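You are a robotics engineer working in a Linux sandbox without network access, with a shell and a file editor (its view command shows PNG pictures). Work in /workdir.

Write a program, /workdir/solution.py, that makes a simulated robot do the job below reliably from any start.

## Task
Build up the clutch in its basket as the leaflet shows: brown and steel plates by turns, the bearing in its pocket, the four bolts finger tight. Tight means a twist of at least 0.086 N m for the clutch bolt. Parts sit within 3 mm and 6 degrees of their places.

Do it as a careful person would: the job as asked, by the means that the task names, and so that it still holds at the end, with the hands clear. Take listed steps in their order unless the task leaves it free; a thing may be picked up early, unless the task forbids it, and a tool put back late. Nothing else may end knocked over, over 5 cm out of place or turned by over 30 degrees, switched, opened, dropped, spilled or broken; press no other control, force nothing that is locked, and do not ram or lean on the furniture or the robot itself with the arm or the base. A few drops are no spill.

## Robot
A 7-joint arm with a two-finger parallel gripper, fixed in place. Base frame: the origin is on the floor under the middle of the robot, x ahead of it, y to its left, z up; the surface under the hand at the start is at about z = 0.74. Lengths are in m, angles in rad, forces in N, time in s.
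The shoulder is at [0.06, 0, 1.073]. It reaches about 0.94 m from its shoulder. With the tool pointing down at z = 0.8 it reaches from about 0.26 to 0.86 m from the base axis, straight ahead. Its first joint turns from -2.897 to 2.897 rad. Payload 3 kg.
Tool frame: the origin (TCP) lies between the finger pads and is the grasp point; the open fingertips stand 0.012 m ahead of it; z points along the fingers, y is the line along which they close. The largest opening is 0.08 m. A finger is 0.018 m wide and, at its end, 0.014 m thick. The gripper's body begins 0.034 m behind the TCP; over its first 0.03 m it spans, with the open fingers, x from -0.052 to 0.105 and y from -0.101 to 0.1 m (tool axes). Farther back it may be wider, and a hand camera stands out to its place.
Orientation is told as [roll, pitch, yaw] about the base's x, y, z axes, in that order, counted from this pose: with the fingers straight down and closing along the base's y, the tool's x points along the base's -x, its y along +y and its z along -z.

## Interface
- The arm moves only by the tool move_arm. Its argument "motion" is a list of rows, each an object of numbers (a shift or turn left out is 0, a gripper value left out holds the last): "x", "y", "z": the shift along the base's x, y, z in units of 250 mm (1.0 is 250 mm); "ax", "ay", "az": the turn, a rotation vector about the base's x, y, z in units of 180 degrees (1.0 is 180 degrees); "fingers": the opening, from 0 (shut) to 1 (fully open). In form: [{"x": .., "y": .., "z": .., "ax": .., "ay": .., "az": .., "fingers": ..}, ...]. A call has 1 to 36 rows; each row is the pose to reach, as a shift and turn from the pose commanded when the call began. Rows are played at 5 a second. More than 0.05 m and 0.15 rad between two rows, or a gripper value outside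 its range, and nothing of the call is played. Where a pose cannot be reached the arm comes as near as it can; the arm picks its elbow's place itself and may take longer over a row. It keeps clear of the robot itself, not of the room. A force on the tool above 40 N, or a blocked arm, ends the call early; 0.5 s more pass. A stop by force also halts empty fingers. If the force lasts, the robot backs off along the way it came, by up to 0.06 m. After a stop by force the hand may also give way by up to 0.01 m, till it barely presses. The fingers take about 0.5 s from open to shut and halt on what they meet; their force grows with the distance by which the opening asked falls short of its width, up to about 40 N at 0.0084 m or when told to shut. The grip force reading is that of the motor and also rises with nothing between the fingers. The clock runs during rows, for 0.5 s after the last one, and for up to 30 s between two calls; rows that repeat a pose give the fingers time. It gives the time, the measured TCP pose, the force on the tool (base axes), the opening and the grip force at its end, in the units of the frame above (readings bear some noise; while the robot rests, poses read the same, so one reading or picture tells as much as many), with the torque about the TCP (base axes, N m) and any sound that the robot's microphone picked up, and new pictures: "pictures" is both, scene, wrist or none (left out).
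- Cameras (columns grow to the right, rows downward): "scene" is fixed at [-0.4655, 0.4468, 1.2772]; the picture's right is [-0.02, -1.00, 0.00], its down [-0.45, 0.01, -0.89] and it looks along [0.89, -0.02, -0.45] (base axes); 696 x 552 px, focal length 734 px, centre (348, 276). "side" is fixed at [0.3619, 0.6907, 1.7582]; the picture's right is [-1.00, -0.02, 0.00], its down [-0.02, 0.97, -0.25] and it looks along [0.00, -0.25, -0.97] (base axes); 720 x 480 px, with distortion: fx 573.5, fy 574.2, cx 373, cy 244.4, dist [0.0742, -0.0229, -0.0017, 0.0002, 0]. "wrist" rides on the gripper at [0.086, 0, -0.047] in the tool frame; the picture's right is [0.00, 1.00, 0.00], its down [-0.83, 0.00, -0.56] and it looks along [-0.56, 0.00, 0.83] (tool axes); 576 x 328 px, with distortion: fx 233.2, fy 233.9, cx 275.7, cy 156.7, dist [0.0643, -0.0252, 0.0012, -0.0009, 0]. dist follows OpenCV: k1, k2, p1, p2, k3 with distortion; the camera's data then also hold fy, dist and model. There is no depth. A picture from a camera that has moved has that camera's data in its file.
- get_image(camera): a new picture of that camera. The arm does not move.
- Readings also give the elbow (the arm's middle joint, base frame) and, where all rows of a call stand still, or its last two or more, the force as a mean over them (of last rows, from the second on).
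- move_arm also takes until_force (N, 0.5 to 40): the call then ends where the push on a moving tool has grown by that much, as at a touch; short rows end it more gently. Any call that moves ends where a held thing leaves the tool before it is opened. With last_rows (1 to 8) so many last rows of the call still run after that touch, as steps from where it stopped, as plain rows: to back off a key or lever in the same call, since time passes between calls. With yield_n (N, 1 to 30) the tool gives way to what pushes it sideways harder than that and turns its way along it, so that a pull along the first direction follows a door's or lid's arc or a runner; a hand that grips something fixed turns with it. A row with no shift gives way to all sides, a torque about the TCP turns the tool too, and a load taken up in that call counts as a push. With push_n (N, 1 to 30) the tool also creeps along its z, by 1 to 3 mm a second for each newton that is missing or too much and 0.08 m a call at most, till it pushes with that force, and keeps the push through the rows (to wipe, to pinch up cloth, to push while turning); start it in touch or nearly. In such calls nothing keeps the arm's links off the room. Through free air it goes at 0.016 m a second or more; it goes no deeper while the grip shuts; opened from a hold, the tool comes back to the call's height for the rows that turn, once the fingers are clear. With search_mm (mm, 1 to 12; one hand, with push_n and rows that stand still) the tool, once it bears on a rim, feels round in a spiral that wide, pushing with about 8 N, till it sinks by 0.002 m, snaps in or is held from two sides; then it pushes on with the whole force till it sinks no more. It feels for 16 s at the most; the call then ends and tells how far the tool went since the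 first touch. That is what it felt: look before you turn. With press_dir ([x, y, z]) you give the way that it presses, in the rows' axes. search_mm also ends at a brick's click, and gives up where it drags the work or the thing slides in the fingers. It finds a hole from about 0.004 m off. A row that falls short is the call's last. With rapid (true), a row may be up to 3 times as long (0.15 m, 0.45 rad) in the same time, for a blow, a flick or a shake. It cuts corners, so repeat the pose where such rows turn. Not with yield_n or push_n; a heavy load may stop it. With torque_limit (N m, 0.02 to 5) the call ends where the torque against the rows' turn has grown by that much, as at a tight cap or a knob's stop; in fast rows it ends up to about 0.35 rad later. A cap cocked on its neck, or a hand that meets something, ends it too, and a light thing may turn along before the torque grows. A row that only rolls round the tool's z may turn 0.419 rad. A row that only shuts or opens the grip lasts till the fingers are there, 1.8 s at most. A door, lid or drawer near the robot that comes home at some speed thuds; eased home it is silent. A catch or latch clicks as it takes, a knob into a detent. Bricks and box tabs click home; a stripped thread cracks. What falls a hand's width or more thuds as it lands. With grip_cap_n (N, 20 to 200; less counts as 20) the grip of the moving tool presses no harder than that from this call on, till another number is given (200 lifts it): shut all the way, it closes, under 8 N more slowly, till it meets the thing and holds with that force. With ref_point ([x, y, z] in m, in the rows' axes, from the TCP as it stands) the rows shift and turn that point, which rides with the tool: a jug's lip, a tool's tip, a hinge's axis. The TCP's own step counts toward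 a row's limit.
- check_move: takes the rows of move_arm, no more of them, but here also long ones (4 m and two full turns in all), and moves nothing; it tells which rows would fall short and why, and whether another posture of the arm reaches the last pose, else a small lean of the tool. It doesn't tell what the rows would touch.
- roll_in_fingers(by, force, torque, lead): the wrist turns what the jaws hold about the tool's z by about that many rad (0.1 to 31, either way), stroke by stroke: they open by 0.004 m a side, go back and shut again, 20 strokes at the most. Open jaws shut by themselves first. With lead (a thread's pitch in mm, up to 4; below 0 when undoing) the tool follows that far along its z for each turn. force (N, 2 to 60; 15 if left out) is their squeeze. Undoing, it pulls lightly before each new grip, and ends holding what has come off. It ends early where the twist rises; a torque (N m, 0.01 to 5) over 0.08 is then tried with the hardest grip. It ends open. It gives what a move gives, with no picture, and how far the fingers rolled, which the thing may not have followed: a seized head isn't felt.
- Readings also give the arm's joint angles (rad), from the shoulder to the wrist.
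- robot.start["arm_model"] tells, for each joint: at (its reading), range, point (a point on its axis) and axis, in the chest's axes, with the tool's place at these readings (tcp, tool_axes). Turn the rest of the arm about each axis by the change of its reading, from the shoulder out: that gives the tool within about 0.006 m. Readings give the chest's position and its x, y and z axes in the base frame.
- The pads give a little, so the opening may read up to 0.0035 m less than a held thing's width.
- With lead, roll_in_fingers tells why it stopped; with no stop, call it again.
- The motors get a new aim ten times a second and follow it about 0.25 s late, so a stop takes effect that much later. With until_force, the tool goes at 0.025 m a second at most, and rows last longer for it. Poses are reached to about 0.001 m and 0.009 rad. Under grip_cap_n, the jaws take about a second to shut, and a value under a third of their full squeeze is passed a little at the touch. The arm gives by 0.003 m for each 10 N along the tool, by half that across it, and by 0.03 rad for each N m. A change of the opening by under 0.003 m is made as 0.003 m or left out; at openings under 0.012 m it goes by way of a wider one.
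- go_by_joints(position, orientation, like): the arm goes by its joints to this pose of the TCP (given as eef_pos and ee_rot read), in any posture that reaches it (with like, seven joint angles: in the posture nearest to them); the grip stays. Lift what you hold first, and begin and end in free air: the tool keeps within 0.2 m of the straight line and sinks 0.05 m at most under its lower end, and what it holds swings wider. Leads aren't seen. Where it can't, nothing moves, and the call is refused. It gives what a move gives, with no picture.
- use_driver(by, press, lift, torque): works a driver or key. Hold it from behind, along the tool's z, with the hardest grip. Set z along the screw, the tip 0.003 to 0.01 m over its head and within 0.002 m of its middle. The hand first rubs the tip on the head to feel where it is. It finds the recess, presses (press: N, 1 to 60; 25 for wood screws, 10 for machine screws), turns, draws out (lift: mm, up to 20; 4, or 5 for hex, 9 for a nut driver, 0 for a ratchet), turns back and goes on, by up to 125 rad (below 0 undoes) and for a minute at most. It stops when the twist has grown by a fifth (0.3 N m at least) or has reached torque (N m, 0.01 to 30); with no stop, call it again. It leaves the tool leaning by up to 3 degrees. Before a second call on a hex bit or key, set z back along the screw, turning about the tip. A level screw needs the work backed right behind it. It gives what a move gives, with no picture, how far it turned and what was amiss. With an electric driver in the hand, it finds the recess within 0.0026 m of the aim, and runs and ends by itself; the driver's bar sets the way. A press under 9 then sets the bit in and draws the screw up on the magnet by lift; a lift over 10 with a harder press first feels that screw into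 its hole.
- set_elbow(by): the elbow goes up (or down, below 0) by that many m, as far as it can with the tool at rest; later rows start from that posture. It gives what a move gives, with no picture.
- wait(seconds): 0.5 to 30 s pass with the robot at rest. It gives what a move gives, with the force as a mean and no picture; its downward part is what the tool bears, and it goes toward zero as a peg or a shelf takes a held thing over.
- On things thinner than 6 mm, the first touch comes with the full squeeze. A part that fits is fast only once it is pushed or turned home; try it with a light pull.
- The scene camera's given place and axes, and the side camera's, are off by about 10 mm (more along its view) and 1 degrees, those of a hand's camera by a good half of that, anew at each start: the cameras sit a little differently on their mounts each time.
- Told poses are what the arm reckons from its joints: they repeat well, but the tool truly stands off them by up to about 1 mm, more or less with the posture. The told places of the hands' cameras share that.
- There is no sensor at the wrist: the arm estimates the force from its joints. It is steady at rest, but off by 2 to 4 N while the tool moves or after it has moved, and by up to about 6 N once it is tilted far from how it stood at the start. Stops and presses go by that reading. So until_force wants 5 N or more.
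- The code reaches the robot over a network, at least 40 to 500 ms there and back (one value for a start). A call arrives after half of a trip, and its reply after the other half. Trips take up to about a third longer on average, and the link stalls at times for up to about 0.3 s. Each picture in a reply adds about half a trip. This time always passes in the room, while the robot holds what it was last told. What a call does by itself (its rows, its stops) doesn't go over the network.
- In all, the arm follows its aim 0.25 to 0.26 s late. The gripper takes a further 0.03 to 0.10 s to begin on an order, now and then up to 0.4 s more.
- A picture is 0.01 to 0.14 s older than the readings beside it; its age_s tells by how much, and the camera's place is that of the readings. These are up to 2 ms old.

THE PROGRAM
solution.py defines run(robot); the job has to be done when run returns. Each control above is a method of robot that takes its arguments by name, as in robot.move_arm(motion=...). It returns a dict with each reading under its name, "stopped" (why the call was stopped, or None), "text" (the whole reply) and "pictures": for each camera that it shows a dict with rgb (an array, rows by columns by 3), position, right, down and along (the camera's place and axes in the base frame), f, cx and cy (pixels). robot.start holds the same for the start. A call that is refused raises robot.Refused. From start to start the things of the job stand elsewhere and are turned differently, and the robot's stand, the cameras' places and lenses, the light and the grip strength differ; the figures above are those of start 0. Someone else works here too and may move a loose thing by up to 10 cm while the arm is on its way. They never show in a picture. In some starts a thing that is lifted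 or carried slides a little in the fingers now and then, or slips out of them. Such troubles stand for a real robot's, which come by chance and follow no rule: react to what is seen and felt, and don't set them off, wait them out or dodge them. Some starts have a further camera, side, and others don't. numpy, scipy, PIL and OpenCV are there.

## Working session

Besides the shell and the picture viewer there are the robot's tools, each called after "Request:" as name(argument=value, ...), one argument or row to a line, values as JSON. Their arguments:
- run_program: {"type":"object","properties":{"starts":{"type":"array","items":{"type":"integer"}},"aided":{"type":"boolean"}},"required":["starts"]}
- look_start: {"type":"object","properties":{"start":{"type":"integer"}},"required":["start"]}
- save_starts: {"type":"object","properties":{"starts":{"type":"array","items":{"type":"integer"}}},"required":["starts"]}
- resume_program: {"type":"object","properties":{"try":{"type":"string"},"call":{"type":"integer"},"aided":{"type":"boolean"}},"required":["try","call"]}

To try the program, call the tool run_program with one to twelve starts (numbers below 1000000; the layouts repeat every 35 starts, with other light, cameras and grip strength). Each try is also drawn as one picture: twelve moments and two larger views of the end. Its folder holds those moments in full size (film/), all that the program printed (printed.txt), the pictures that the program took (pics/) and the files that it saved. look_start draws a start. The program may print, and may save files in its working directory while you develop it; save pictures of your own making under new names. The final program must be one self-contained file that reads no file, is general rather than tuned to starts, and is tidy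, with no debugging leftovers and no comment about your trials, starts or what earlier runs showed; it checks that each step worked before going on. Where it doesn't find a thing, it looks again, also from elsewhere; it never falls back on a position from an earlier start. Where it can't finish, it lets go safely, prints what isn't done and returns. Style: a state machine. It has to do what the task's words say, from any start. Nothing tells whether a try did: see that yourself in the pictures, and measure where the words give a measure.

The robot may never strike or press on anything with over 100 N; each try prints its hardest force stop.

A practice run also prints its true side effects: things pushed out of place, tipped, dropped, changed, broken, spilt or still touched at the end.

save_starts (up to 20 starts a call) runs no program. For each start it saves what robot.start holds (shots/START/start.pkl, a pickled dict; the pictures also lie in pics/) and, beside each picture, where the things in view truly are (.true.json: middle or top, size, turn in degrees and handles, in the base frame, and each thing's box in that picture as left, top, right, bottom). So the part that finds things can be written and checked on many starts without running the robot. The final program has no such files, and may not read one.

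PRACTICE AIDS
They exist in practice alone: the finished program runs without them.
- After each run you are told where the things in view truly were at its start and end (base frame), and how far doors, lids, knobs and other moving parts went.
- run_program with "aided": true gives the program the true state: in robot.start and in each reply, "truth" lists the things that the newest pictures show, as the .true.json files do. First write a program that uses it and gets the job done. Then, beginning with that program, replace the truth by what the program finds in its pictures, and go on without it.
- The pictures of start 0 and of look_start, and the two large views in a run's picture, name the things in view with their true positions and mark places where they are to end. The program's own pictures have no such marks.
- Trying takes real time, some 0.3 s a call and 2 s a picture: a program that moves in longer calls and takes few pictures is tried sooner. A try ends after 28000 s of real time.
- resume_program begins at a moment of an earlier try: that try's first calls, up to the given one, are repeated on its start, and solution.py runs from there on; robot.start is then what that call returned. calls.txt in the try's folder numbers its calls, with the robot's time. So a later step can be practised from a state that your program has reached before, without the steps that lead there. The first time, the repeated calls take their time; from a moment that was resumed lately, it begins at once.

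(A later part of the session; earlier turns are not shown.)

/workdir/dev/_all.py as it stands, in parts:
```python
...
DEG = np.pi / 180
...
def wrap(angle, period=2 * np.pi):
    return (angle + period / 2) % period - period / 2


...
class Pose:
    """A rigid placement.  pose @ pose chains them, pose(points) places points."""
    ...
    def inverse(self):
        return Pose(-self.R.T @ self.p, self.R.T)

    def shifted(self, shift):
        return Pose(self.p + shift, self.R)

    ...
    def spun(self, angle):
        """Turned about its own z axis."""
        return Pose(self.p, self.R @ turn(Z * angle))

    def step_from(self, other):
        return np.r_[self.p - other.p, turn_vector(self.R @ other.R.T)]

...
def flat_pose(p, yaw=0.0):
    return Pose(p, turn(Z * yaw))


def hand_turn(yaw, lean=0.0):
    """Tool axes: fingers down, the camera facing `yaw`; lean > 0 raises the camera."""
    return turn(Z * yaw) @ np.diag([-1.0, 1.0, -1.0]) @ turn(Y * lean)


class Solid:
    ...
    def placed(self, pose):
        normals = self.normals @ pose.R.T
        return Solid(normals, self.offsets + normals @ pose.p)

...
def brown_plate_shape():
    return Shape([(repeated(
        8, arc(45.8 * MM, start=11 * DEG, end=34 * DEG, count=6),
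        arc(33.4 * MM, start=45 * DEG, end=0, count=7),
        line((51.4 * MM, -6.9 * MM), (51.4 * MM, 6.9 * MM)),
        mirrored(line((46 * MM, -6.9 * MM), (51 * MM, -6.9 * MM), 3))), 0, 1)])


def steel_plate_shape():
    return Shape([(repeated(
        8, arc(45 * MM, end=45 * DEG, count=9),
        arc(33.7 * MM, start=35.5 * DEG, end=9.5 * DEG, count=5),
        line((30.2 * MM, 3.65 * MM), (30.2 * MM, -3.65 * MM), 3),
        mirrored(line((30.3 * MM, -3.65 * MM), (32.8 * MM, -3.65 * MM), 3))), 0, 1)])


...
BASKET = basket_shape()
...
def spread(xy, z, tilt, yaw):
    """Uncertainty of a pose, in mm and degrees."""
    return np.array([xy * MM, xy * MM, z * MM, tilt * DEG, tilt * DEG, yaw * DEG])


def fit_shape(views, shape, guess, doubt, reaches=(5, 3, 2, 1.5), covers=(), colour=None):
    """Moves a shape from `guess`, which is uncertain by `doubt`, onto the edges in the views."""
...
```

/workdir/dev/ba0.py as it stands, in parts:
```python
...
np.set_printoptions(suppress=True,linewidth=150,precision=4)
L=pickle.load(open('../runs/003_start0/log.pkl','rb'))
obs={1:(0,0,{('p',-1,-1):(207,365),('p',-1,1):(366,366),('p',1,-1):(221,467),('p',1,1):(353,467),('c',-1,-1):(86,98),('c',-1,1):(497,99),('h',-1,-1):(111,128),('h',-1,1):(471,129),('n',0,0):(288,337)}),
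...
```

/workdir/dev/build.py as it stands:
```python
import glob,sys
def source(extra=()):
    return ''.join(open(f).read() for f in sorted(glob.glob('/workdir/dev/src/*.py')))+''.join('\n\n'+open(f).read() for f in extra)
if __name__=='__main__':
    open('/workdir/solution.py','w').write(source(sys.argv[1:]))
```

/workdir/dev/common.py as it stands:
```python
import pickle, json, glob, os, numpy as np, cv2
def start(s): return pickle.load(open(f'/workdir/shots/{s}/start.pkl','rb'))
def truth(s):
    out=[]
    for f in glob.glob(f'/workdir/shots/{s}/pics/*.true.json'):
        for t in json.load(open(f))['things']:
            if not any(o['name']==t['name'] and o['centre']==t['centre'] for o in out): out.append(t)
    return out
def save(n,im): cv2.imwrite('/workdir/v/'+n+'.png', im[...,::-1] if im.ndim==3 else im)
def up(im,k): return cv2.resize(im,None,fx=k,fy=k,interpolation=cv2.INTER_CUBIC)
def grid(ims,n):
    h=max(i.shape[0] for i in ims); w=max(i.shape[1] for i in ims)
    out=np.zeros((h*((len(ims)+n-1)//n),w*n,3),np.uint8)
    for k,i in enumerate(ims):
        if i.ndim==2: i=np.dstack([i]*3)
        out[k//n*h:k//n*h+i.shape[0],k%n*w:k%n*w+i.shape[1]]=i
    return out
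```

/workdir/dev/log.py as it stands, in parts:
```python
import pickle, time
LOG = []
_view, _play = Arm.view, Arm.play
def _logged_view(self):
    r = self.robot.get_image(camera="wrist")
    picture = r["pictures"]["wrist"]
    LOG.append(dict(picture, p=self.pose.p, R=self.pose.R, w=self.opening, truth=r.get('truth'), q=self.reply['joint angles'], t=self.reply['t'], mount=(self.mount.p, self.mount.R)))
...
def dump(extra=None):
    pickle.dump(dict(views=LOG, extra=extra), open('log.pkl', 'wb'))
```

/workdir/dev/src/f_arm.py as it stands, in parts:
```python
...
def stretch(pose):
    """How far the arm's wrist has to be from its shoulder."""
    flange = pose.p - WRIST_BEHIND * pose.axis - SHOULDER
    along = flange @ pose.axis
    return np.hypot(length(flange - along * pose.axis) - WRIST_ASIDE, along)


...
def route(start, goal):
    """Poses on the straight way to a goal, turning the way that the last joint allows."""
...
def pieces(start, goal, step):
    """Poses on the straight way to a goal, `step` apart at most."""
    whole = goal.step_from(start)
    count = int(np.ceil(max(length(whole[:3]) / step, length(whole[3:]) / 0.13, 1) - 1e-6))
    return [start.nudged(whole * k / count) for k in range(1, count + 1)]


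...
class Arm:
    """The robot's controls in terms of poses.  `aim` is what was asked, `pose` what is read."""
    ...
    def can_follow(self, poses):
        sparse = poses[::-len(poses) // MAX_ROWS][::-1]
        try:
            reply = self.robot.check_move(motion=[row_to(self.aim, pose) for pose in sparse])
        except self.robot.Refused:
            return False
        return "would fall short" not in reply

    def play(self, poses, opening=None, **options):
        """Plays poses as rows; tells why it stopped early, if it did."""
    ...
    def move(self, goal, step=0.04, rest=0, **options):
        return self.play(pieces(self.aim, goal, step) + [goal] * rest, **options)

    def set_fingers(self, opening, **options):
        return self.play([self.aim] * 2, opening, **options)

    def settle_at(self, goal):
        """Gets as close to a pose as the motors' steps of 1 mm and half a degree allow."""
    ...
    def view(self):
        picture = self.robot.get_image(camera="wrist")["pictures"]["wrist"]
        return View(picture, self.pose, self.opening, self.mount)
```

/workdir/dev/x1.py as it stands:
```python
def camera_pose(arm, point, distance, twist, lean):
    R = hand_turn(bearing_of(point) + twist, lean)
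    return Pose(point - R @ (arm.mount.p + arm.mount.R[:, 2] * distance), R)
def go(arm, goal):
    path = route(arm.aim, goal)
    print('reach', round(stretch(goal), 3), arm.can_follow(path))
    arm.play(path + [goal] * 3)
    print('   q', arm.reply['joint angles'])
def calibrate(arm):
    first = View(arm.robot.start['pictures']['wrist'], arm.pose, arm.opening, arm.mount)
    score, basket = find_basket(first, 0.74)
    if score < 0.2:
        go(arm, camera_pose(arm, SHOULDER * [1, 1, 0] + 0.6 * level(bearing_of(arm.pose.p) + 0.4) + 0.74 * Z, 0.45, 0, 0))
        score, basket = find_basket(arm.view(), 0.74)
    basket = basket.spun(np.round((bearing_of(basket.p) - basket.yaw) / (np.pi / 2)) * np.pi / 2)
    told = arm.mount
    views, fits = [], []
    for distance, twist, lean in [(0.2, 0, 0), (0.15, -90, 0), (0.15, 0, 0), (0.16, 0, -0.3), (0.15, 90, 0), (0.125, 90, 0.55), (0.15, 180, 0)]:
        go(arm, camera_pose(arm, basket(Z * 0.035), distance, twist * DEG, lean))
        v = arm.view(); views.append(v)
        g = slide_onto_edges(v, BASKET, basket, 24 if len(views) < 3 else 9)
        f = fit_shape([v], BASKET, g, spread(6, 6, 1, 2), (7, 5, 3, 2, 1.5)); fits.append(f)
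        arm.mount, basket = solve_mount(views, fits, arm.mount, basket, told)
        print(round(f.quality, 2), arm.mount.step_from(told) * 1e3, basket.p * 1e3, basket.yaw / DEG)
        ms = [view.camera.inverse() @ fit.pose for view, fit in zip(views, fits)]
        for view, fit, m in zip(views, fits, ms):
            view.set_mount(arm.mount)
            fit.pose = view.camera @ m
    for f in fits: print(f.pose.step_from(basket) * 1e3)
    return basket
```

Request:
run_program(
  starts=[1,3],
  aided=true,
)

```text
start 1: the program ran to its end; ended at 40 s after 39 calls; force stops 0; side effects: none; picture: runs/005_start1/film.png
truly, at the start (base frame, m): friction plate middle [0.378, 0.456, 0.752], turned -49.0 degrees; steel plate middle [0.556, 0.293, 0.751], turned -46.0 degrees; friction plate middle [0.231, 0.606, 0.752], turned -45.0 degrees; steel plate middle [0.624, 0.404, 0.751], turned -45.0 degrees; friction plate middle [0.325, 0.7, 0.752], turned -45.0 degrees; steel plate middle [0.725, 0.459, 0.751], turned -49.0 degrees; friction plate middle [0.419, 0.794, 0.752], turned -45.0 degrees; pressure plate middle [0.585, 0.693, 0.749], turned -35.0 degrees; clutch spring middle [0.352, 0.553, 0.752], turned 73.0 degrees; clutch spring middle [0.403, 0.353, 0.752], turned 30.0 degrees; clutch spring middle [0.695, 0.613, 0.752], turned -117.0 degrees; clutch spring middle [0.384, 0.634, 0.752], turned 130.0 degrees; lifter plate middle [0.3, 0.521, 0.753], turned -40.0 degrees; release bearing middle [0.489, 0.384, 0.745], turned 176.0 degrees; clutch bolt middle [0.523, 0.478, 0.748], turned 69.0 degrees; clutch bolt middle [0.569, 0.46, 0.755], turned -45.0 degrees
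truly, at the end (base frame, m): friction plate middle [0.378, 0.456, 0.752], turned -49.0 degrees; steel plate middle [0.556, 0.293, 0.751], turned -46.0 degrees; friction plate middle [0.231, 0.606, 0.752], turned -45.0 degrees; steel plate middle [0.624, 0.404, 0.751], turned -45.0 degrees; friction plate middle [0.325, 0.7, 0.752], turned -45.0 degrees; steel plate middle [0.725, 0.459, 0.751], turned -49.0 degrees; friction plate middle [0.419, 0.794, 0.752], turned -45.0 degrees; pressure plate middle [0.585, 0.693, 0.749], turned -35.0 degrees; clutch spring middle [0.352, 0.553, 0.752], turned 73.0 degrees; clutch spring middle [0.403, 0.353, 0.752], turned 30.0 degrees; clutch spring middle [0.695, 0.613, 0.752], turned -117.0 degrees; clutch spring middle [0.384, 0.634, 0.752], turned 130.0 degrees; lifter plate middle [0.3, 0.521, 0.753], turned -40.0 degrees; release bearing middle [0.489, 0.384, 0.745], turned 176.0 degrees; clutch bolt middle [0.523, 0.478, 0.748], turned 69.0 degrees; clutch bolt middle [0.569, 0.46, 0.755], turned -45.0 degrees
t 14.2 n6 p [477.4 524.5 854.4] err [ 0.4 -0.3  0.2 -0.4 -2.1  1. ] F [0.3, -1.4, -1.3] w 79.9 g 0  ]
   q [0.759, 0.572, 0.131, 1.969, -0.19, 0.309, 0.124]
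   [view 3]
0.57 [ -0.68   3.51   0.94  -9.01 -10.46  -4.76] [491.33 551.89 740.07] 45.1133348322753
reach 0.618 True
   [t 18.3 n16 p [494.3 555.8 851.3] err [-0.2 -0.3 -0.   2.5  3.2  1.8] F [-0.2, -2.1, 0.4] w 79.9 g 0  ]
   q [0.527, 0.812, 0.473, 1.532, -0.429, 0.902, -1.339]
   [view 4]
0.71 [-0.73  3.55  1.06 -9.26 -9.74 -5.  ] [491.25 551.97 739.83] 45.13454531018893
reach 0.638 True
   [t 20.9 n8 p [462.1 581.5 815.6] err [ 0.4 -0.1  0.6  3.2 -0.  -3.8] F [0.9, -0.4, -0.2] w 79.9 g 0  ]
   q [0.934, 0.904, 0.202, 1.389, -0.798, 1.117, -0.949]
   [view 5]
0.53 [-0.85  3.84  0.78 -9.06 -9.09 -2.38] [491.28 551.99 740.03] 44.9834414972444
reach 0.613 True
   [t 25.0 n16 p [487.2 555.1 851.6] err [ 0.3 -0.1  0.3  1.6 -1.2  0. ] F [-1.3, -1.0, -0.8] w 79.9 g 0  ]
   q [0.372, 0.876, 0.686, 1.545, -0.637, 0.953, -2.791]
   [view 6]
0.67 [-0.88  3.82  0.78 -9.25 -8.95 -2.17] [491.28 552.   739.99] 44.978917658185786
[-0.29 -0.28  0.53  1.05  3.02  1.98]
[ 0.11  0.04 -0.03  1.16  0.74  0.97]
[-0.03  0.05  0.   -2.67 -0.08 -2.07]
[-0.06 -0.16  0.03 -1.63  2.66 -0.73]
[-0.14  0.1  -0.12  1.16  0.85  0.15]
[ 0.1   0.08 -0.12  0.62  1.82 -0.39]
[-0.    0.   -0.11 -0.04  1.41  0.77]
reach 0.614 True
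   [t 27.6 n8 p [410.  708.5 906. ] err [-0.4  0.3 -0.3  2.1  1.9 -2.5] F [0.3, -1.7, -1.7] w 79.9 g 0  ]
   q [0.593, 0.89, 0.63, 1.503, -0.904, 0.485, -2.602]
   [view 7]
reach 0.428 True
   [t 30.1 n8 p [271.2 565.3 906.1] err [ 0.1  0.1 -0.2  0.9 -0.4 -0.6] F [0.2, -2.0, 0.2] w 79.9 g 0  ]
   q [0.511, 0.412, 0.59, 2.231, -1.129, 0.145, -2.248]
   [view 8]
reach 0.38 True
   [t 32.6 n8 p [386.  449.7 905.9] err [ 0.2 -0.1 -0.4  3.4  2.9 -3.8] F [0.0, -2.8, -1.5] w 79.9 g 0  ]
   q [0.323, 0.278, 0.463, 2.386, -1.148, 0.031, -2.19]
   [view 9]
reach 0.38 True
   [t 35.1 n8 p [501.7 336.2 905.9] err [-0.2 -0.1 -0.4 -1.8  2.4  1.2] F [-0.7, -2.5, -0.8] w 79.9 g 0  ]
   q [0.122, 0.262, 0.374, 2.4, -1.075, 0.012, -2.25]
   [view 10]
reach 0.578 True
   [t 37.7 n8 p [643.7 476.1 906. ] err [-0.1 -0.6 -0.3 -1.4 -2.4  2.5] F [0.0, -1.9, -1.1] w 79.9 g 0  ]
   q [0.201, 0.745, 0.517, 1.693, -0.82, 0.361, -2.597]
   [view 11]
reach 0.598 True
   [t 40.2 n8 p [540.9 605.7 905.6] err [ 0.1 -0.5 -0.7  5.1  1.5 -1.3] F [0.7, -2.6, -1.1] w 79.9 g 0  ]
   q [0.396, 0.822, 0.572, 1.593, -0.857, 0.422, -2.601]
   [view 12]

start 3: the program ran to its end; ended at 45 s after 39 calls; force stops 0; side effects: none; picture: runs/005_start3/film.png
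truly, at the start (base frame, m): friction plate middle [0.216, 0.34, 0.752], turned -42.0 degrees; steel plate middle [0.374, 0.188, 0.751], turned -49.0 degrees; friction plate middle [0.054, 0.5, 0.752], turned -45.0 degrees; steel plate middle [0.466, 0.275, 0.751], turned -46.0 degrees; friction plate middle [0.156, 0.601, 0.752], turned -45.0 degrees; steel plate middle [0.573, 0.379, 0.75], turned -57.0 degrees; friction plate middle [0.243, 0.688, 0.752], turned -45.0 degrees; pressure plate middle [0.432, 0.551, 0.749], turned -122.0 degrees; clutch spring middle [0.382, 0.685, 0.752], turned -71.0 degrees; clutch spring middle [0.29, 0.556, 0.752], turned -142.0 degrees; clutch spring middle [0.352, 0.625, 0.752], turned 41.0 degrees; clutch spring middle [0.52, 0.464, 0.752], turned -7.0 degrees; lifter plate middle [0.185, 0.469, 0.743], turned -45.0 degrees; release bearing middle [0.292, 0.26, 0.745], turned -86.0 degrees; clutch bolt middle [0.326, 0.355, 0.748], turned -10.0 degrees; clutch bolt middle [0.374, 0.375, 0.748], turned -9.0 degrees
truly, at the end (base frame, m): friction plate middle [0.216, 0.34, 0.752], turned -42.0 degrees; steel plate middle [0.374, 0.188, 0.751], turned -49.0 degrees; friction plate middle [0.054, 0.5, 0.752], turned -45.0 degrees; steel plate middle [0.466, 0.275, 0.751], turned -46.0 degrees; friction plate middle [0.156, 0.601, 0.752], turned -45.0 degrees; steel plate middle [0.573, 0.379, 0.75], turned -57.0 degrees; friction plate middle [0.243, 0.688, 0.752], turned -45.0 degrees; pressure plate middle [0.432, 0.551, 0.749], turned -122.0 degrees; clutch spring middle [0.382, 0.685, 0.752], turned -71.0 degrees; clutch spring middle [0.29, 0.556, 0.752], turned -142.0 degrees; clutch spring middle [0.352, 0.625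, 0.752], turned 41.0 degrees; clutch spring middle [0.52, 0.464, 0.752], turned -7.0 degrees; lifter plate middle [0.185, 0.469, 0.743], turned -45.0 degrees; release bearing middle [0.292, 0.26, 0.745], turned -86.0 degrees; clutch bolt middle [0.326, 0.355, 0.748], turned -10.0 degrees; clutch bolt middle [0.374, 0.375, 0.748], turned -9.0 degrees
4 n6 p [297.8 422.8 860.6] err [-0.   0.4  0.4 -3.6 -0.2  0.6] F [-1.0, 2.3, 0.2] w 79.9 g 0  ]
   q [0.976, 0.182, 0.058, 2.63, -0.131, 0.035, 0.106]
   [view 3]
0.68 [-0.62 -2.29  5.84  6.43  0.51 -0.93] [314.24 446.15 739.85] 44.880623697060784
reach 0.423 True
   [t 19.9 n16 p [311.2 444.9 857.2] err [-0.4  0.1  0.2 -2.7 -0.7 -2.6] F [-0.8, 0.7, -1.6] w 79.9 g 0  ]
   q [0.639, 0.286, 0.398, 2.356, -0.22, 0.532, -1.41]
   [view 4]
0.71 [-0.63 -2.3   5.87  6.26  0.83 -1.09] [314.19 446.16 739.77] 44.88764413872508
reach 0.451 True
   [t 22.8 n8 p [273.7 467.  819. ] err [ 0.2  0.4 -0.   3.5  2.6 -0.7] F [0.2, -0.5, -0.4] w 79.9 g 0  ]
   q [1.087, 0.435, 0.18, 2.201, -0.866, 0.85, -0.67]
   [view 5]
0.56 [-0.72 -2.4   5.52  6.12  1.2  -2.51] [314.2  446.2  740.05] 44.971941171423616
reach 0.424 True
   [t 27.3 n16 p [315.7 443.8 856.8] err [ 0.2  0.2 -0.1  1.7 -1.  -2.4] F [1.1, 0.9, -2.0] w 79.9 g 0  ]
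   q [0.415, 0.326, 0.602, 2.347, -0.358, 0.548, -2.892]
   [view 6]
0.67 [-0.8  -2.45  5.62  6.1   1.45 -2.66] [314.25 446.23 739.95] 44.97719325413398
[ 0.01 -0.06  0.02 -0.61  1.42  1.34]
[ 0.04 -0.02 -0.04  0.64  0.07  0.24]
[-0.03 -0.01 -0.03  0.17  0.75  0.32]
[-0.19 -0.16  0.18 -2.65  0.76 -1.5 ]
[-0.19  0.   -0.04  0.39  0.35 -0.15]
[ 0.15  0.13 -0.21  0.76  0.84  0.21]
[ 0.09  0.04  0.1  -1.15  0.91 -0.24]
reach 0.445 True
   [t 30.2 n8 p [244.1 592.4 910.7] err [-0.2  0.  -0.   2.9 -0.9 -1.2] F [-1.4, -0.5, -1.6] w 79.9 g 0  ]
   q [0.815, 0.382, 0.363, 2.225, -0.791, 0.082, -2.52]
   [view 7]
reach 0.277 True
   [t 33.1 n8 p [109.1 450.7 910.5] err [ 0.2  0.3 -0.2 -1.2 -1.6 -4.4] F [-0.3, 0.6, 1.4] w 79.9 g 0  ]
   q [1.239, 0.049, -0.026, 2.599, -1.628, -0.119, -1.735]
   [view 8]
reach 0.193 True
   [t 36.0 n8 p [218.4 331.8 910.8] err [-0.4 -0.2  0.1 -0.9  5.2  4.4] F [-0.9, 1.3, -1.3] w 79.9 g 0  ]
   q [1.321, -0.131, -0.445, 2.71, -2.306, -0.103, -1.086]
   [view 9]
reach 0.171 True
   [t 38.6 n7 p [327.3 219.1 910.8] err [-0.1  0.1  0.1 -0.6  0.8  3.1] F [-0.6, -0.2, -0.8] w 79.9 g 0  ]
   q [0.85, -0.202, -0.452, 2.798, -2.248, -0.079, -1.19]
   [view 10]
reach 0.369 True
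   [t 41.6 n9 p [469.4 359.9 910.2] err [-0.2  0.2 -0.5 -0.   2.7 -0.3] F [-0.9, 0.5, -1.2] w 79.9 g 0  ]
   q [1.208, 0.407, -0.7, 2.091, -2.162, -0.377, -0.972]
   [view 11]
reach 0.404 True
   [t 44.5 n8 p [370.4 489.2 910.9] err [-0.5  0.2  0.2  0.1  2.   0. ] F [-0.8, 0.2, -1.1] w 79.9 g 0  ]
   q [1.459, 0.506, -0.672, 1.93, -2.218, -0.438, -0.862]
   [view 12]
```

```bash
cd /workdir; cat $(ls -d runs/* | tail -2|head -1)/printed.txt | cut -c1-200 | grep -v view
```

```text
reach 0.571 True
   [t 3.6 n12 p [466.4 517.8 892.5] err [-0.1  0.1 -0.1  1.6 -1.2 -1.5] F [-0.8, -1.2, -2.0] w 79.9 g 0  ]
   q [0.761, 0.546, 0.161, 1.782, -0.113, 0.819, 0.072]
0.6 [ 0.    0.    0.   -5.91 -9.38  0.01] [494.25 548.16 741.37] 44.97498461638335
reach 0.61 True
   [t 7.8 n16 p [494.5 546.6 852.2] err [ 0.2 -0.2  0.4 -1.2 -1.6 -2. ] F [0.2, -0.8, -1.5] w 79.9 g 0  ]
   q [1.0, 0.724, -0.12, 1.585, 0.105, 0.838, 1.513]
0.54 [-1.03  3.89  0.   -7.65 -9.41 -1.67] [491.47 551.74 741.04] 45.03423865140217
reach 0.613 True
   [t 12.0 n16 p [495.9 548.8 851.7] err [ 0.3  0.4  0.2 -5.   0.1 -0.1] F [-0.4, 0.7, -1.3] w 79.9 g 0  ]
   q [0.771, 0.737, 0.155, 1.569, -0.141, 0.85, 0.073]
0.6 [ -0.69   3.45   0.38  -9.02 -10.13  -5.01] [491.28 551.88 740.62] 45.142095755918874
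reach 0.527 True
   [t 14.2 n6 p [477.4 524.5 854.4] err [ 0.4 -0.3  0.2 -0.4 -2.1  1. ] F [0.3, -1.4, -1.3] w 79.9 g 0  ]
   q [0.759, 0.572, 0.131, 1.969, -0.19, 0.309, 0.124]
0.57 [ -0.68   3.51   0.94  -9.01 -10.46  -4.76] [491.33 551.89 740.07] 45.1133348322753
reach 0.618 True
   [t 18.3 n16 p [494.3 555.8 851.3] err [-0.2 -0.3 -0.   2.5  3.2  1.8] F [-0.2, -2.1, 0.4] w 79.9 g 0  ]
   q [0.527, 0.812, 0.473, 1.532, -0.429, 0.902, -1.339]
0.71 [-0.73  3.55  1.06 -9.26 -9.74 -5.  ] [491.25 551.97 739.83] 45.13454531018893
reach 0.638 True
   [t 20.9 n8 p [462.1 581.5 815.6] err [ 0.4 -0.1  0.6  3.2 -0.  -3.8] F [0.9, -0.4, -0.2] w 79.9 g 0  ]
   q [0.934, 0.904, 0.202, 1.389, -0.798, 1.117, -0.949]
0.53 [-0.85  3.84  0.78 -9.06 -9.09 -2.38] [491.28 551.99 740.03] 44.9834414972444
reach 0.613 True
   [t 25.0 n16 p [487.2 555.1 851.6] err [ 0.3 -0.1  0.3  1.6 -1.2  0. ] F [-1.3, -1.0, -0.8] w 79.9 g 0  ]
   q [0.372, 0.876, 0.686, 1.545, -0.637, 0.953, -2.791]
0.67 [-0.88  3.82  0.78 -9.25 -8.95 -2.17] [491.28 552.   739.99] 44.978917658185786
[-0.29 -0.28  0.53  1.05  3.02  1.98]
[ 0.11  0.04 -0.03  1.16  0.74  0.97]
[-0.03  0.05  0.   -2.67 -0.08 -2.07]
[-0.06 -0.16  0.03 -1.63  2.66 -0.73]
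[-0.14  0.1  -0.12  1.16  0.85  0.15]
[ 0.1   0.08 -0.12  0.62  1.82 -0.39]
[-0.    0.   -0.11 -0.04  1.41  0.77]
reach 0.614 True
   [t 27.6 n8 p [410.  708.5 906. ] err [-0.4  0.3 -0.3  2.1  1.9 -2.5] F [0.3, -1.7, -1.7] w 79.9 g 0  ]
   q [0.593, 0.89, 0.63, 1.503, -0.904, 0.485, -2.602]
reach 0.428 True
   [t 30.1 n8 p [271.2 565.3 906.1] err [ 0.1  0.1 -0.2  0.9 -0.4 -0.6] F [0.2, -2.0, 0.2] w 79.9 g 0  ]
   q [0.511, 0.412, 0.59, 2.231, -1.129, 0.145, -2.248]
reach 0.38 True
   [t 32.6 n8 p [386.  449.7 905.9] err [ 0.2 -0.1 -0.4  3.4  2.9 -3.8] F [0.0, -2.8, -1.5] w 79.9 g 0  ]
   q [0.323, 0.278, 0.463, 2.386, -1.148, 0.031, -2.19]
reach 0.38 True
   [t 35.1 n8 p [501.7 336.2 905.9] err [-0.2 -0.1 -0.4 -1.8  2.4  1.2] F [-0.7, -2.5, -0.8] w 79.9 g 0  ]
   q [0.122, 0.262, 0.374, 2.4, -1.075, 0.012, -2.25]
reach 0.578 True
   [t 37.7 n8 p [643.7 476.1 906. ] err [-0.1 -0.6 -0.3 -1.4 -2.4  2.5] F [0.0, -1.9, -1.1] w 79.9 g 0  ]
   q [0.201, 0.745, 0.517, 1.693, -0.82, 0.361, -2.597]
reach 0.598 True
   [t 40.2 n8 p [540.9 605.7 905.6] err [ 0.1 -0.5 -0.7  5.1  1.5 -1.3] F [0.7, -2.6, -1.1] w 79.9 g 0  ]
   q [0.396, 0.822, 0.572, 1.593, -0.857, 0.422, -2.601]
```

```bash
cd /workdir/dev; python3 - <<'E'
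s=open('log.py').read()
s=s.replace("LOG = []","LOG = []\n_out = open('log.txt', 'w')\nsay = print\ndef print(*a):\n    say(*a, file=_out); _out.flush()")
open('log.py','w').write(s)
s=open('x1.py').read()
s=s.replace("    print('reach', round(stretch(goal), 3), arm.can_follow(path))\n","").replace("    print('   q', arm.reply['joint angles'])\n","")
s=s.replace("        print(round(f.quality, 2), arm","        if len(views) == 7: print(round(f.quality, 2), arm").replace("    for f in fits: print(f.pose.step_from(basket) * 1e3)\n","")
s+='''
def things(robot, name):
    return [t for t in robot.start['truth'] if t['name'] == name]
def measure(arm, shape, guess, doubt=spread(2, 1, 1, 2), twists=(0, 60), distance=0.14, colour=None):
    views = []
    for tw in twists:
        go(arm, camera_pose(arm, guess.p, distance, tw * DEG, 0))
        views.append(arm.view())
    f = fit_shape(views, shape, guess, doubt, colour=colour)
    print('measured', f.pose.p * 1e3, round(f.pose.yaw / DEG, 2), round(f.pose.tilt / DEG, 2), round(f.quality, 2))
    return f.pose
def in_hand(arm, shape, hold, doubt=spread(1.5, 1.5, 2, 2), colour=None):
    v = arm.view()
    f = fit_shape([v], shape, arm.pose @ hold, doubt, colour=colour)
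    print('in hand', f.pose.step_from(arm.pose @ hold) * 1e3, round(f.quality, 2))
    return arm.pose.inverse() @ f.pose
def nearest_spin(pose, yaw, period):
    return pose.spun(np.round(wrap(yaw - pose.yaw) / period) * period)
def above(pose, z):
    return Pose([*pose.p[:2], z], pose.R)
def travel(arm, goal, z=0.85, opening=None):
    a, b = above(arm.aim, max(z, arm.aim.p[2])), above(goal, max(z, goal.p[2]))
    arm.play(pieces(arm.aim, a, 0.03) + route(a, b) + pieces(b, goal, 0.02) + [goal] * 3, opening)
'''
open('x1.py','w').write(s)
E
cat > x2.py <<'E'
def plate(arm, basket, t, shape, inner, along, k):
    top = t['foot_top_z'][1]
    pose = measure(arm, shape, flat_pose([*t['centre'][:2], top], t['yaw'] * DEG))
    pose = nearest_spin(pose, basket.yaw + along, 45 * DEG)
    grasp = pose @ Pose([0, 0, 0.012 - 0.006], hand_turn(0))
    travel(arm, grasp.shifted(Z * 0.012), 0.8, inner - 0.006)
    arm.settle_at(grasp.shifted(Z * 0.012))
    arm.move(arm.aim.shifted(-Z * 0.012), 0.004, rest=2, until_force=8)
    arm.view()
    arm.set_fingers(inner + 0.008)
    arm.view()
    hold = arm.pose.inverse() @ pose
    arm.move(arm.aim.shifted(Z * 0.03), 0.01, rest=3)
    hold = in_hand(arm, shape, hold)
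    place = basket @ flat_pose(Z * 0.085, along)
    travel(arm, place @ hold.inverse())
    hold = in_hand(arm, shape, hold)
    goal = basket @ flat_pose(Z * 0.0505, along) @ hold.inverse()
    arm.settle_at(goal.shifted(Z * 0.032))
    arm.move(arm.aim.shifted(-Z * 0.032), 0.005, rest=2, until_force=8)
    arm.view()
    arm.set_fingers(inner - 0.008)
    arm.view()
    arm.move(arm.aim.shifted(Z * 0.05), rest=3)
    v = arm.view()
    f = max((fit_shape([v], shape, basket @ flat_pose(Z * z), spread(.5, .5, .3, .5), (2, 1.5), [s.placed(basket) for s in BASKET.solids[3:]]) for z in np.arange(0.02, 0.05, 0.001)), key=lambda f: f.quality)
    print('seated', (basket.inverse() @ f.pose).p * 1e3, f.quality)
def run(robot):
    arm = Arm(robot)
    basket = calibrate(arm)
    B, S = things(robot, 'friction plate'), things(robot, 'steel plate')
    try:
        plate(arm, basket, B[0], brown_plate_shape(), 0.0363, 0, 0)
        plate(arm, basket, S[1], steel_plate_shape(), 0.0324, np.pi / 2, 1)
    finally:
        dump()
E
python3 build.py log.py x1.py x2.py; cat > last.sh <<'E'
ls -d /workdir/runs/* | tail -${1:-1} | head -1
E
chmod +x last.sh
```

```text
(no output)
```

Request:
run_program(
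  starts=[0],
  aided=true,
)

```text
start 0: the program ran to its end; ended at 84 s after 55 calls; force stops 0; side effects: none; picture: runs/006_start0/film.png
truly, at the start (base frame, m): friction plate middle [0.325, 0.377, 0.752], turned -45.0 degrees; steel plate middle [0.464, 0.203, 0.751], turned -41.0 degrees; friction plate middle [0.161, 0.535, 0.752], turned -45.0 degrees; steel plate middle [0.553, 0.299, 0.751], turned -46.0 degrees; friction plate middle [0.255, 0.629, 0.752], turned -45.0 degrees; steel plate middle [0.67, 0.412, 0.748], turned -46.0 degrees; friction plate middle [0.349, 0.723, 0.752], turned -45.0 degrees; pressure plate middle [0.473, 0.595, 0.749], turned -126.0 degrees; clutch spring middle [0.325, 0.541, 0.752], turned -136.0 degrees; clutch spring middle [0.421, 0.668, 0.752], turned -20.0 degrees; clutch spring middle [0.338, 0.598, 0.752], turned 101.0 degrees; clutch spring middle [0.269, 0.527, 0.752], turned 157.0 degrees; lifter plate middle [0.225, 0.413, 0.749], turned -45.0 degrees; release bearing middle [0.409, 0.32, 0.745], turned -154.0 degrees; clutch bolt middle [0.436, 0.364, 0.748], turned -98.0 degrees; clutch bolt middle [0.455, 0.4, 0.748], turned 32.0 degrees
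truly, at the end (base frame, m): friction plate middle [0.421, 0.482, 0.768], turned -45.0 degrees; steel plate middle [0.464, 0.203, 0.751], turned -41.0 degrees; friction plate middle [0.161, 0.535, 0.752], turned -45.0 degrees; steel plate middle [0.421, 0.482, 0.77], turned -45.0 degrees; friction plate middle [0.255, 0.629, 0.752], turned -45.0 degrees; steel plate middle [0.67, 0.412, 0.748], turned -46.0 degrees; friction plate middle [0.349, 0.723, 0.752], turned -45.0 degrees; pressure plate middle [0.473, 0.595, 0.749], turned -126.0 degrees; clutch spring middle [0.325, 0.541, 0.752], turned -136.0 degrees; clutch spring middle [0.421, 0.668, 0.752], turned -20.0 degrees; clutch spring middle [0.338, 0.598, 0.752], turned 101.0 degrees; clutch spring middle [0.269, 0.527, 0.752], turned 157.0 degrees; lifter plate middle [0.225, 0.413, 0.749], turned -45.0 degrees; release bearing middle [0.409, 0.32, 0.745], turned -154.0 degrees; clutch bolt middle [0.436, 0.364, 0.748], turned -98.0 degrees; clutch bolt middle [0.455, 0.4, 0.748], turned 32.0 degrees
```

```bash
cd /workdir/dev; cat > sheet.py <<'E'
from common import *
import sys
run=sorted(glob.glob('/workdir/runs/*'))[-1] if sys.argv[1]=='-' else glob.glob('/workdir/runs/'+sys.argv[1])[0]
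L=pickle.load(open(run+'/log.pkl','rb'))['views']
idx=[]
for a in sys.argv[2].split(','):
    idx+=list(range(*map(int,a.split(':')))) if ':' in a else [int(a)]
k=float(sys.argv[3]) if len(sys.argv)>3 else 1
box=list(map(int,sys.argv[4].split(','))) if len(sys.argv)>4 else [0,0,576,328]
ims=[]
for i in idx:
    if i>=len(L): break
    im=L[i]['rgb'][box[1]:box[3],box[0]:box[2]]; im=np.clip(up(im,k)*min(1.6,100/np.median(L[i]['rgb'][...,1])),0,255).astype(np.uint8)
    cv2.putText(im,str(i),(3,18),0,.6,(255,255,0),2); ims.append(im)
save('a',grid(ims,min(len(ims),max(1,1750//ims[0].shape[1]))))
E
tail -n +15 $(./last.sh)/log.txt; python3 sheet.py - 9:16,18:25 1.2 110,80,450,328
```

```text
0.65 [-3.42  2.42 -4.9   6.05  8.73  8.51] [420.39 482.1  740.24] 45.029544693423105
   [t 31.2 n27 p [329.5 380.3 816.6] err [ 0.2 -0.3 -0.3 -0.5  2.8 -2.1] F [1.6, 1.6, -0.7] w 80.1 g 0  ]
   [view 7]
   [t 34.4 n12 p [324.1 382.9 817. ] err [ 0.1  0.4  0.1 -3.1  1.9 -2.3] F [2.6, 1.0, -1.5] w 80.1 g 0  ]
   [view 8]
measured [324.87 377.15 753.19] -44.8 0.33 0.7
   [t 38.9 n16 p [324.9 376.8 771.1] err [ 0.  -0.3 -0.1 -3.6 -1.2  1.1] F [1.2, 1.4, -0.7] w 30.2 g 0  ]
   [t 40.5 n5 p [324.8 377.  759.3] err [-0.1 -0.1  0.1 -3.6 -1.2  1.1] F [2.3, 0.3, -1.5] w 30.2 g 0  ]
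   [view 9]
   [t 41.9 n2 p [324.8 377.  759.3] err [-0.1 -0.1  0.1 -3.6 -1.2  1.1] F [2.3, 0.2, -1.5] w 41.1 g 0  ]
   [view 10]
   [t 43.9 n6 p [324.4 377.2 788.8] err [-0.5  0.1 -0.4 -3.6 -1.2  1.1] F [1.5, 1.0, -2.1] w 41.1 g 0  ]
   [view 11]
in hand [ 0.13  0.06 -0.1  -1.96 -2.9   0.59] 0.53
   [t 46.9 n11 p [420.2 481.8 831.4] err [-0.  -0.1 -0.1  1.6 -1.7 -4.4] F [2.5, 0.5, -1.4] w 41.1 g 0  ]
   [view 12]
in hand [-0.   -0.08 -0.03 -1.01  2.6  -0.32] 0.52
   [t 48.6 n4 p [420.1 481.8 829.4] err [-0.1 -0.1 -0.1  1.6 -1.7 -4.1] F [2.3, 0.2, -1.1] w 41.1 g 0  ]
   [t 51.0 n9 p [420.  481.9 796.9] err [-0.2 -0.  -0.6  1.6 -1.7 -4.1] F [2.0, 1.9, -0.9] w 41.1 g 0  ]
   [view 13]
   [t 52.4 n2 p [420. 482. 797.] err [-0.2  0.1 -0.5  1.6 -1.7 -4.1] F [2.0, 2.0, -0.7] w 28.6 g 0  ]
   [view 14]
   [t 54.2 n5 p [420.  481.8 847. ] err [-0.2 -0.1 -0.5  1.6 -1.7 -4.1] F [2.4, 0.7, -1.9] w 28.6 g 0  ]
   [view 15]
seated [-0.8  -0.1  29.82] 0.5809868949144014
   [t 57.0 n9 p [557.9 300.6 815.3] err [-0.5  0.  -0.6  2.6  1.6  2.8] F [2.1, 1.2, -1.4] w 28.6 g 0  ]
   [view 16]
   [t 60.2 n12 p [554.1 304.8 815.4] err [-0.2  0.3 -0.5  0.   0.   0.6] F [1.4, -0.1, -1.5] w 28.6 g 0  ]
   [view 17]
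measured [553.31 299.98 752.24] -45.65 0.14 0.77
   [t 63.5 n12 p [552.8 299.8 770.3] err [-0.5 -0.2  0.1 -1.8  1.9 -0.8] F [1.6, 0.4, -1.5] w 25.5 g 0  ]
   [t 65.1 n5 p [553.1 299.7 758.3] err [-0.2 -0.3  0.1 -1.8  1.9 -0.8] F [0.8, 0.4, -0.8] w 25.5 g 0  ]
   [view 18]
   [t 71.1 n2 p [553.1 299.7 758.4] err [-0.2 -0.3  0.2 -1.8  1.9 -0.8] F [0.9, 0.3, -0.6] w 34.6 g 0  ]
   [view 19]
   [t 73.1 n6 p [552.7 299.9 788.1] err [-0.6 -0.1 -0.1 -1.8  1.9 -0.8] F [1.3, 1.4, -1.8] w 34.6 g 0  ]
   [view 20]
in hand [-0.27 -0.29 -0.03  1.59 -1.24  2.54] 0.79
   [t 76.5 n13 p [420.2 482.3 831. ] err [-0.3  0.2 -0.4  1.3 -3.8 -2.4] F [2.4, -0.1, -0.8] w 34.6 g 0  ]
   [view 21]
in hand [-0.05  0.05 -0.08 -0.44  2.26  0.53] 0.72
   [t 78.2 n4 p [420.1 482.2 829.2] err [-0.4  0.1 -0.2  1.3 -3.8 -2.4] F [2.3, 0.3, -0.5] w 34.6 g 0  ]
   [t 80.6 n9 p [420.3 482.2 797.2] err [-0.2  0.1 -0.2  1.3 -3.8 -2.4] F [2.0, 0.7, -0.7] w 34.6 g 0  ]
   [view 22]
   [t 82.0 n2 p [420.3 482.2 797.2] err [-0.2  0.1 -0.2  1.3 -3.8 -2.4] F [1.9, 0.8, -0.2] w 24.7 g 0  ]
   [view 23]
   [t 83.8 n5 p [420.3 482.4 846.9] err [-0.2  0.3 -0.5  1.3 -3.8 -2.4] F [0.8, -0.4, -0.5] w 24.7 g 0  ]
   [view 24]
seated [ 0.41 -0.06 31.63] 0.5154435704017712
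```

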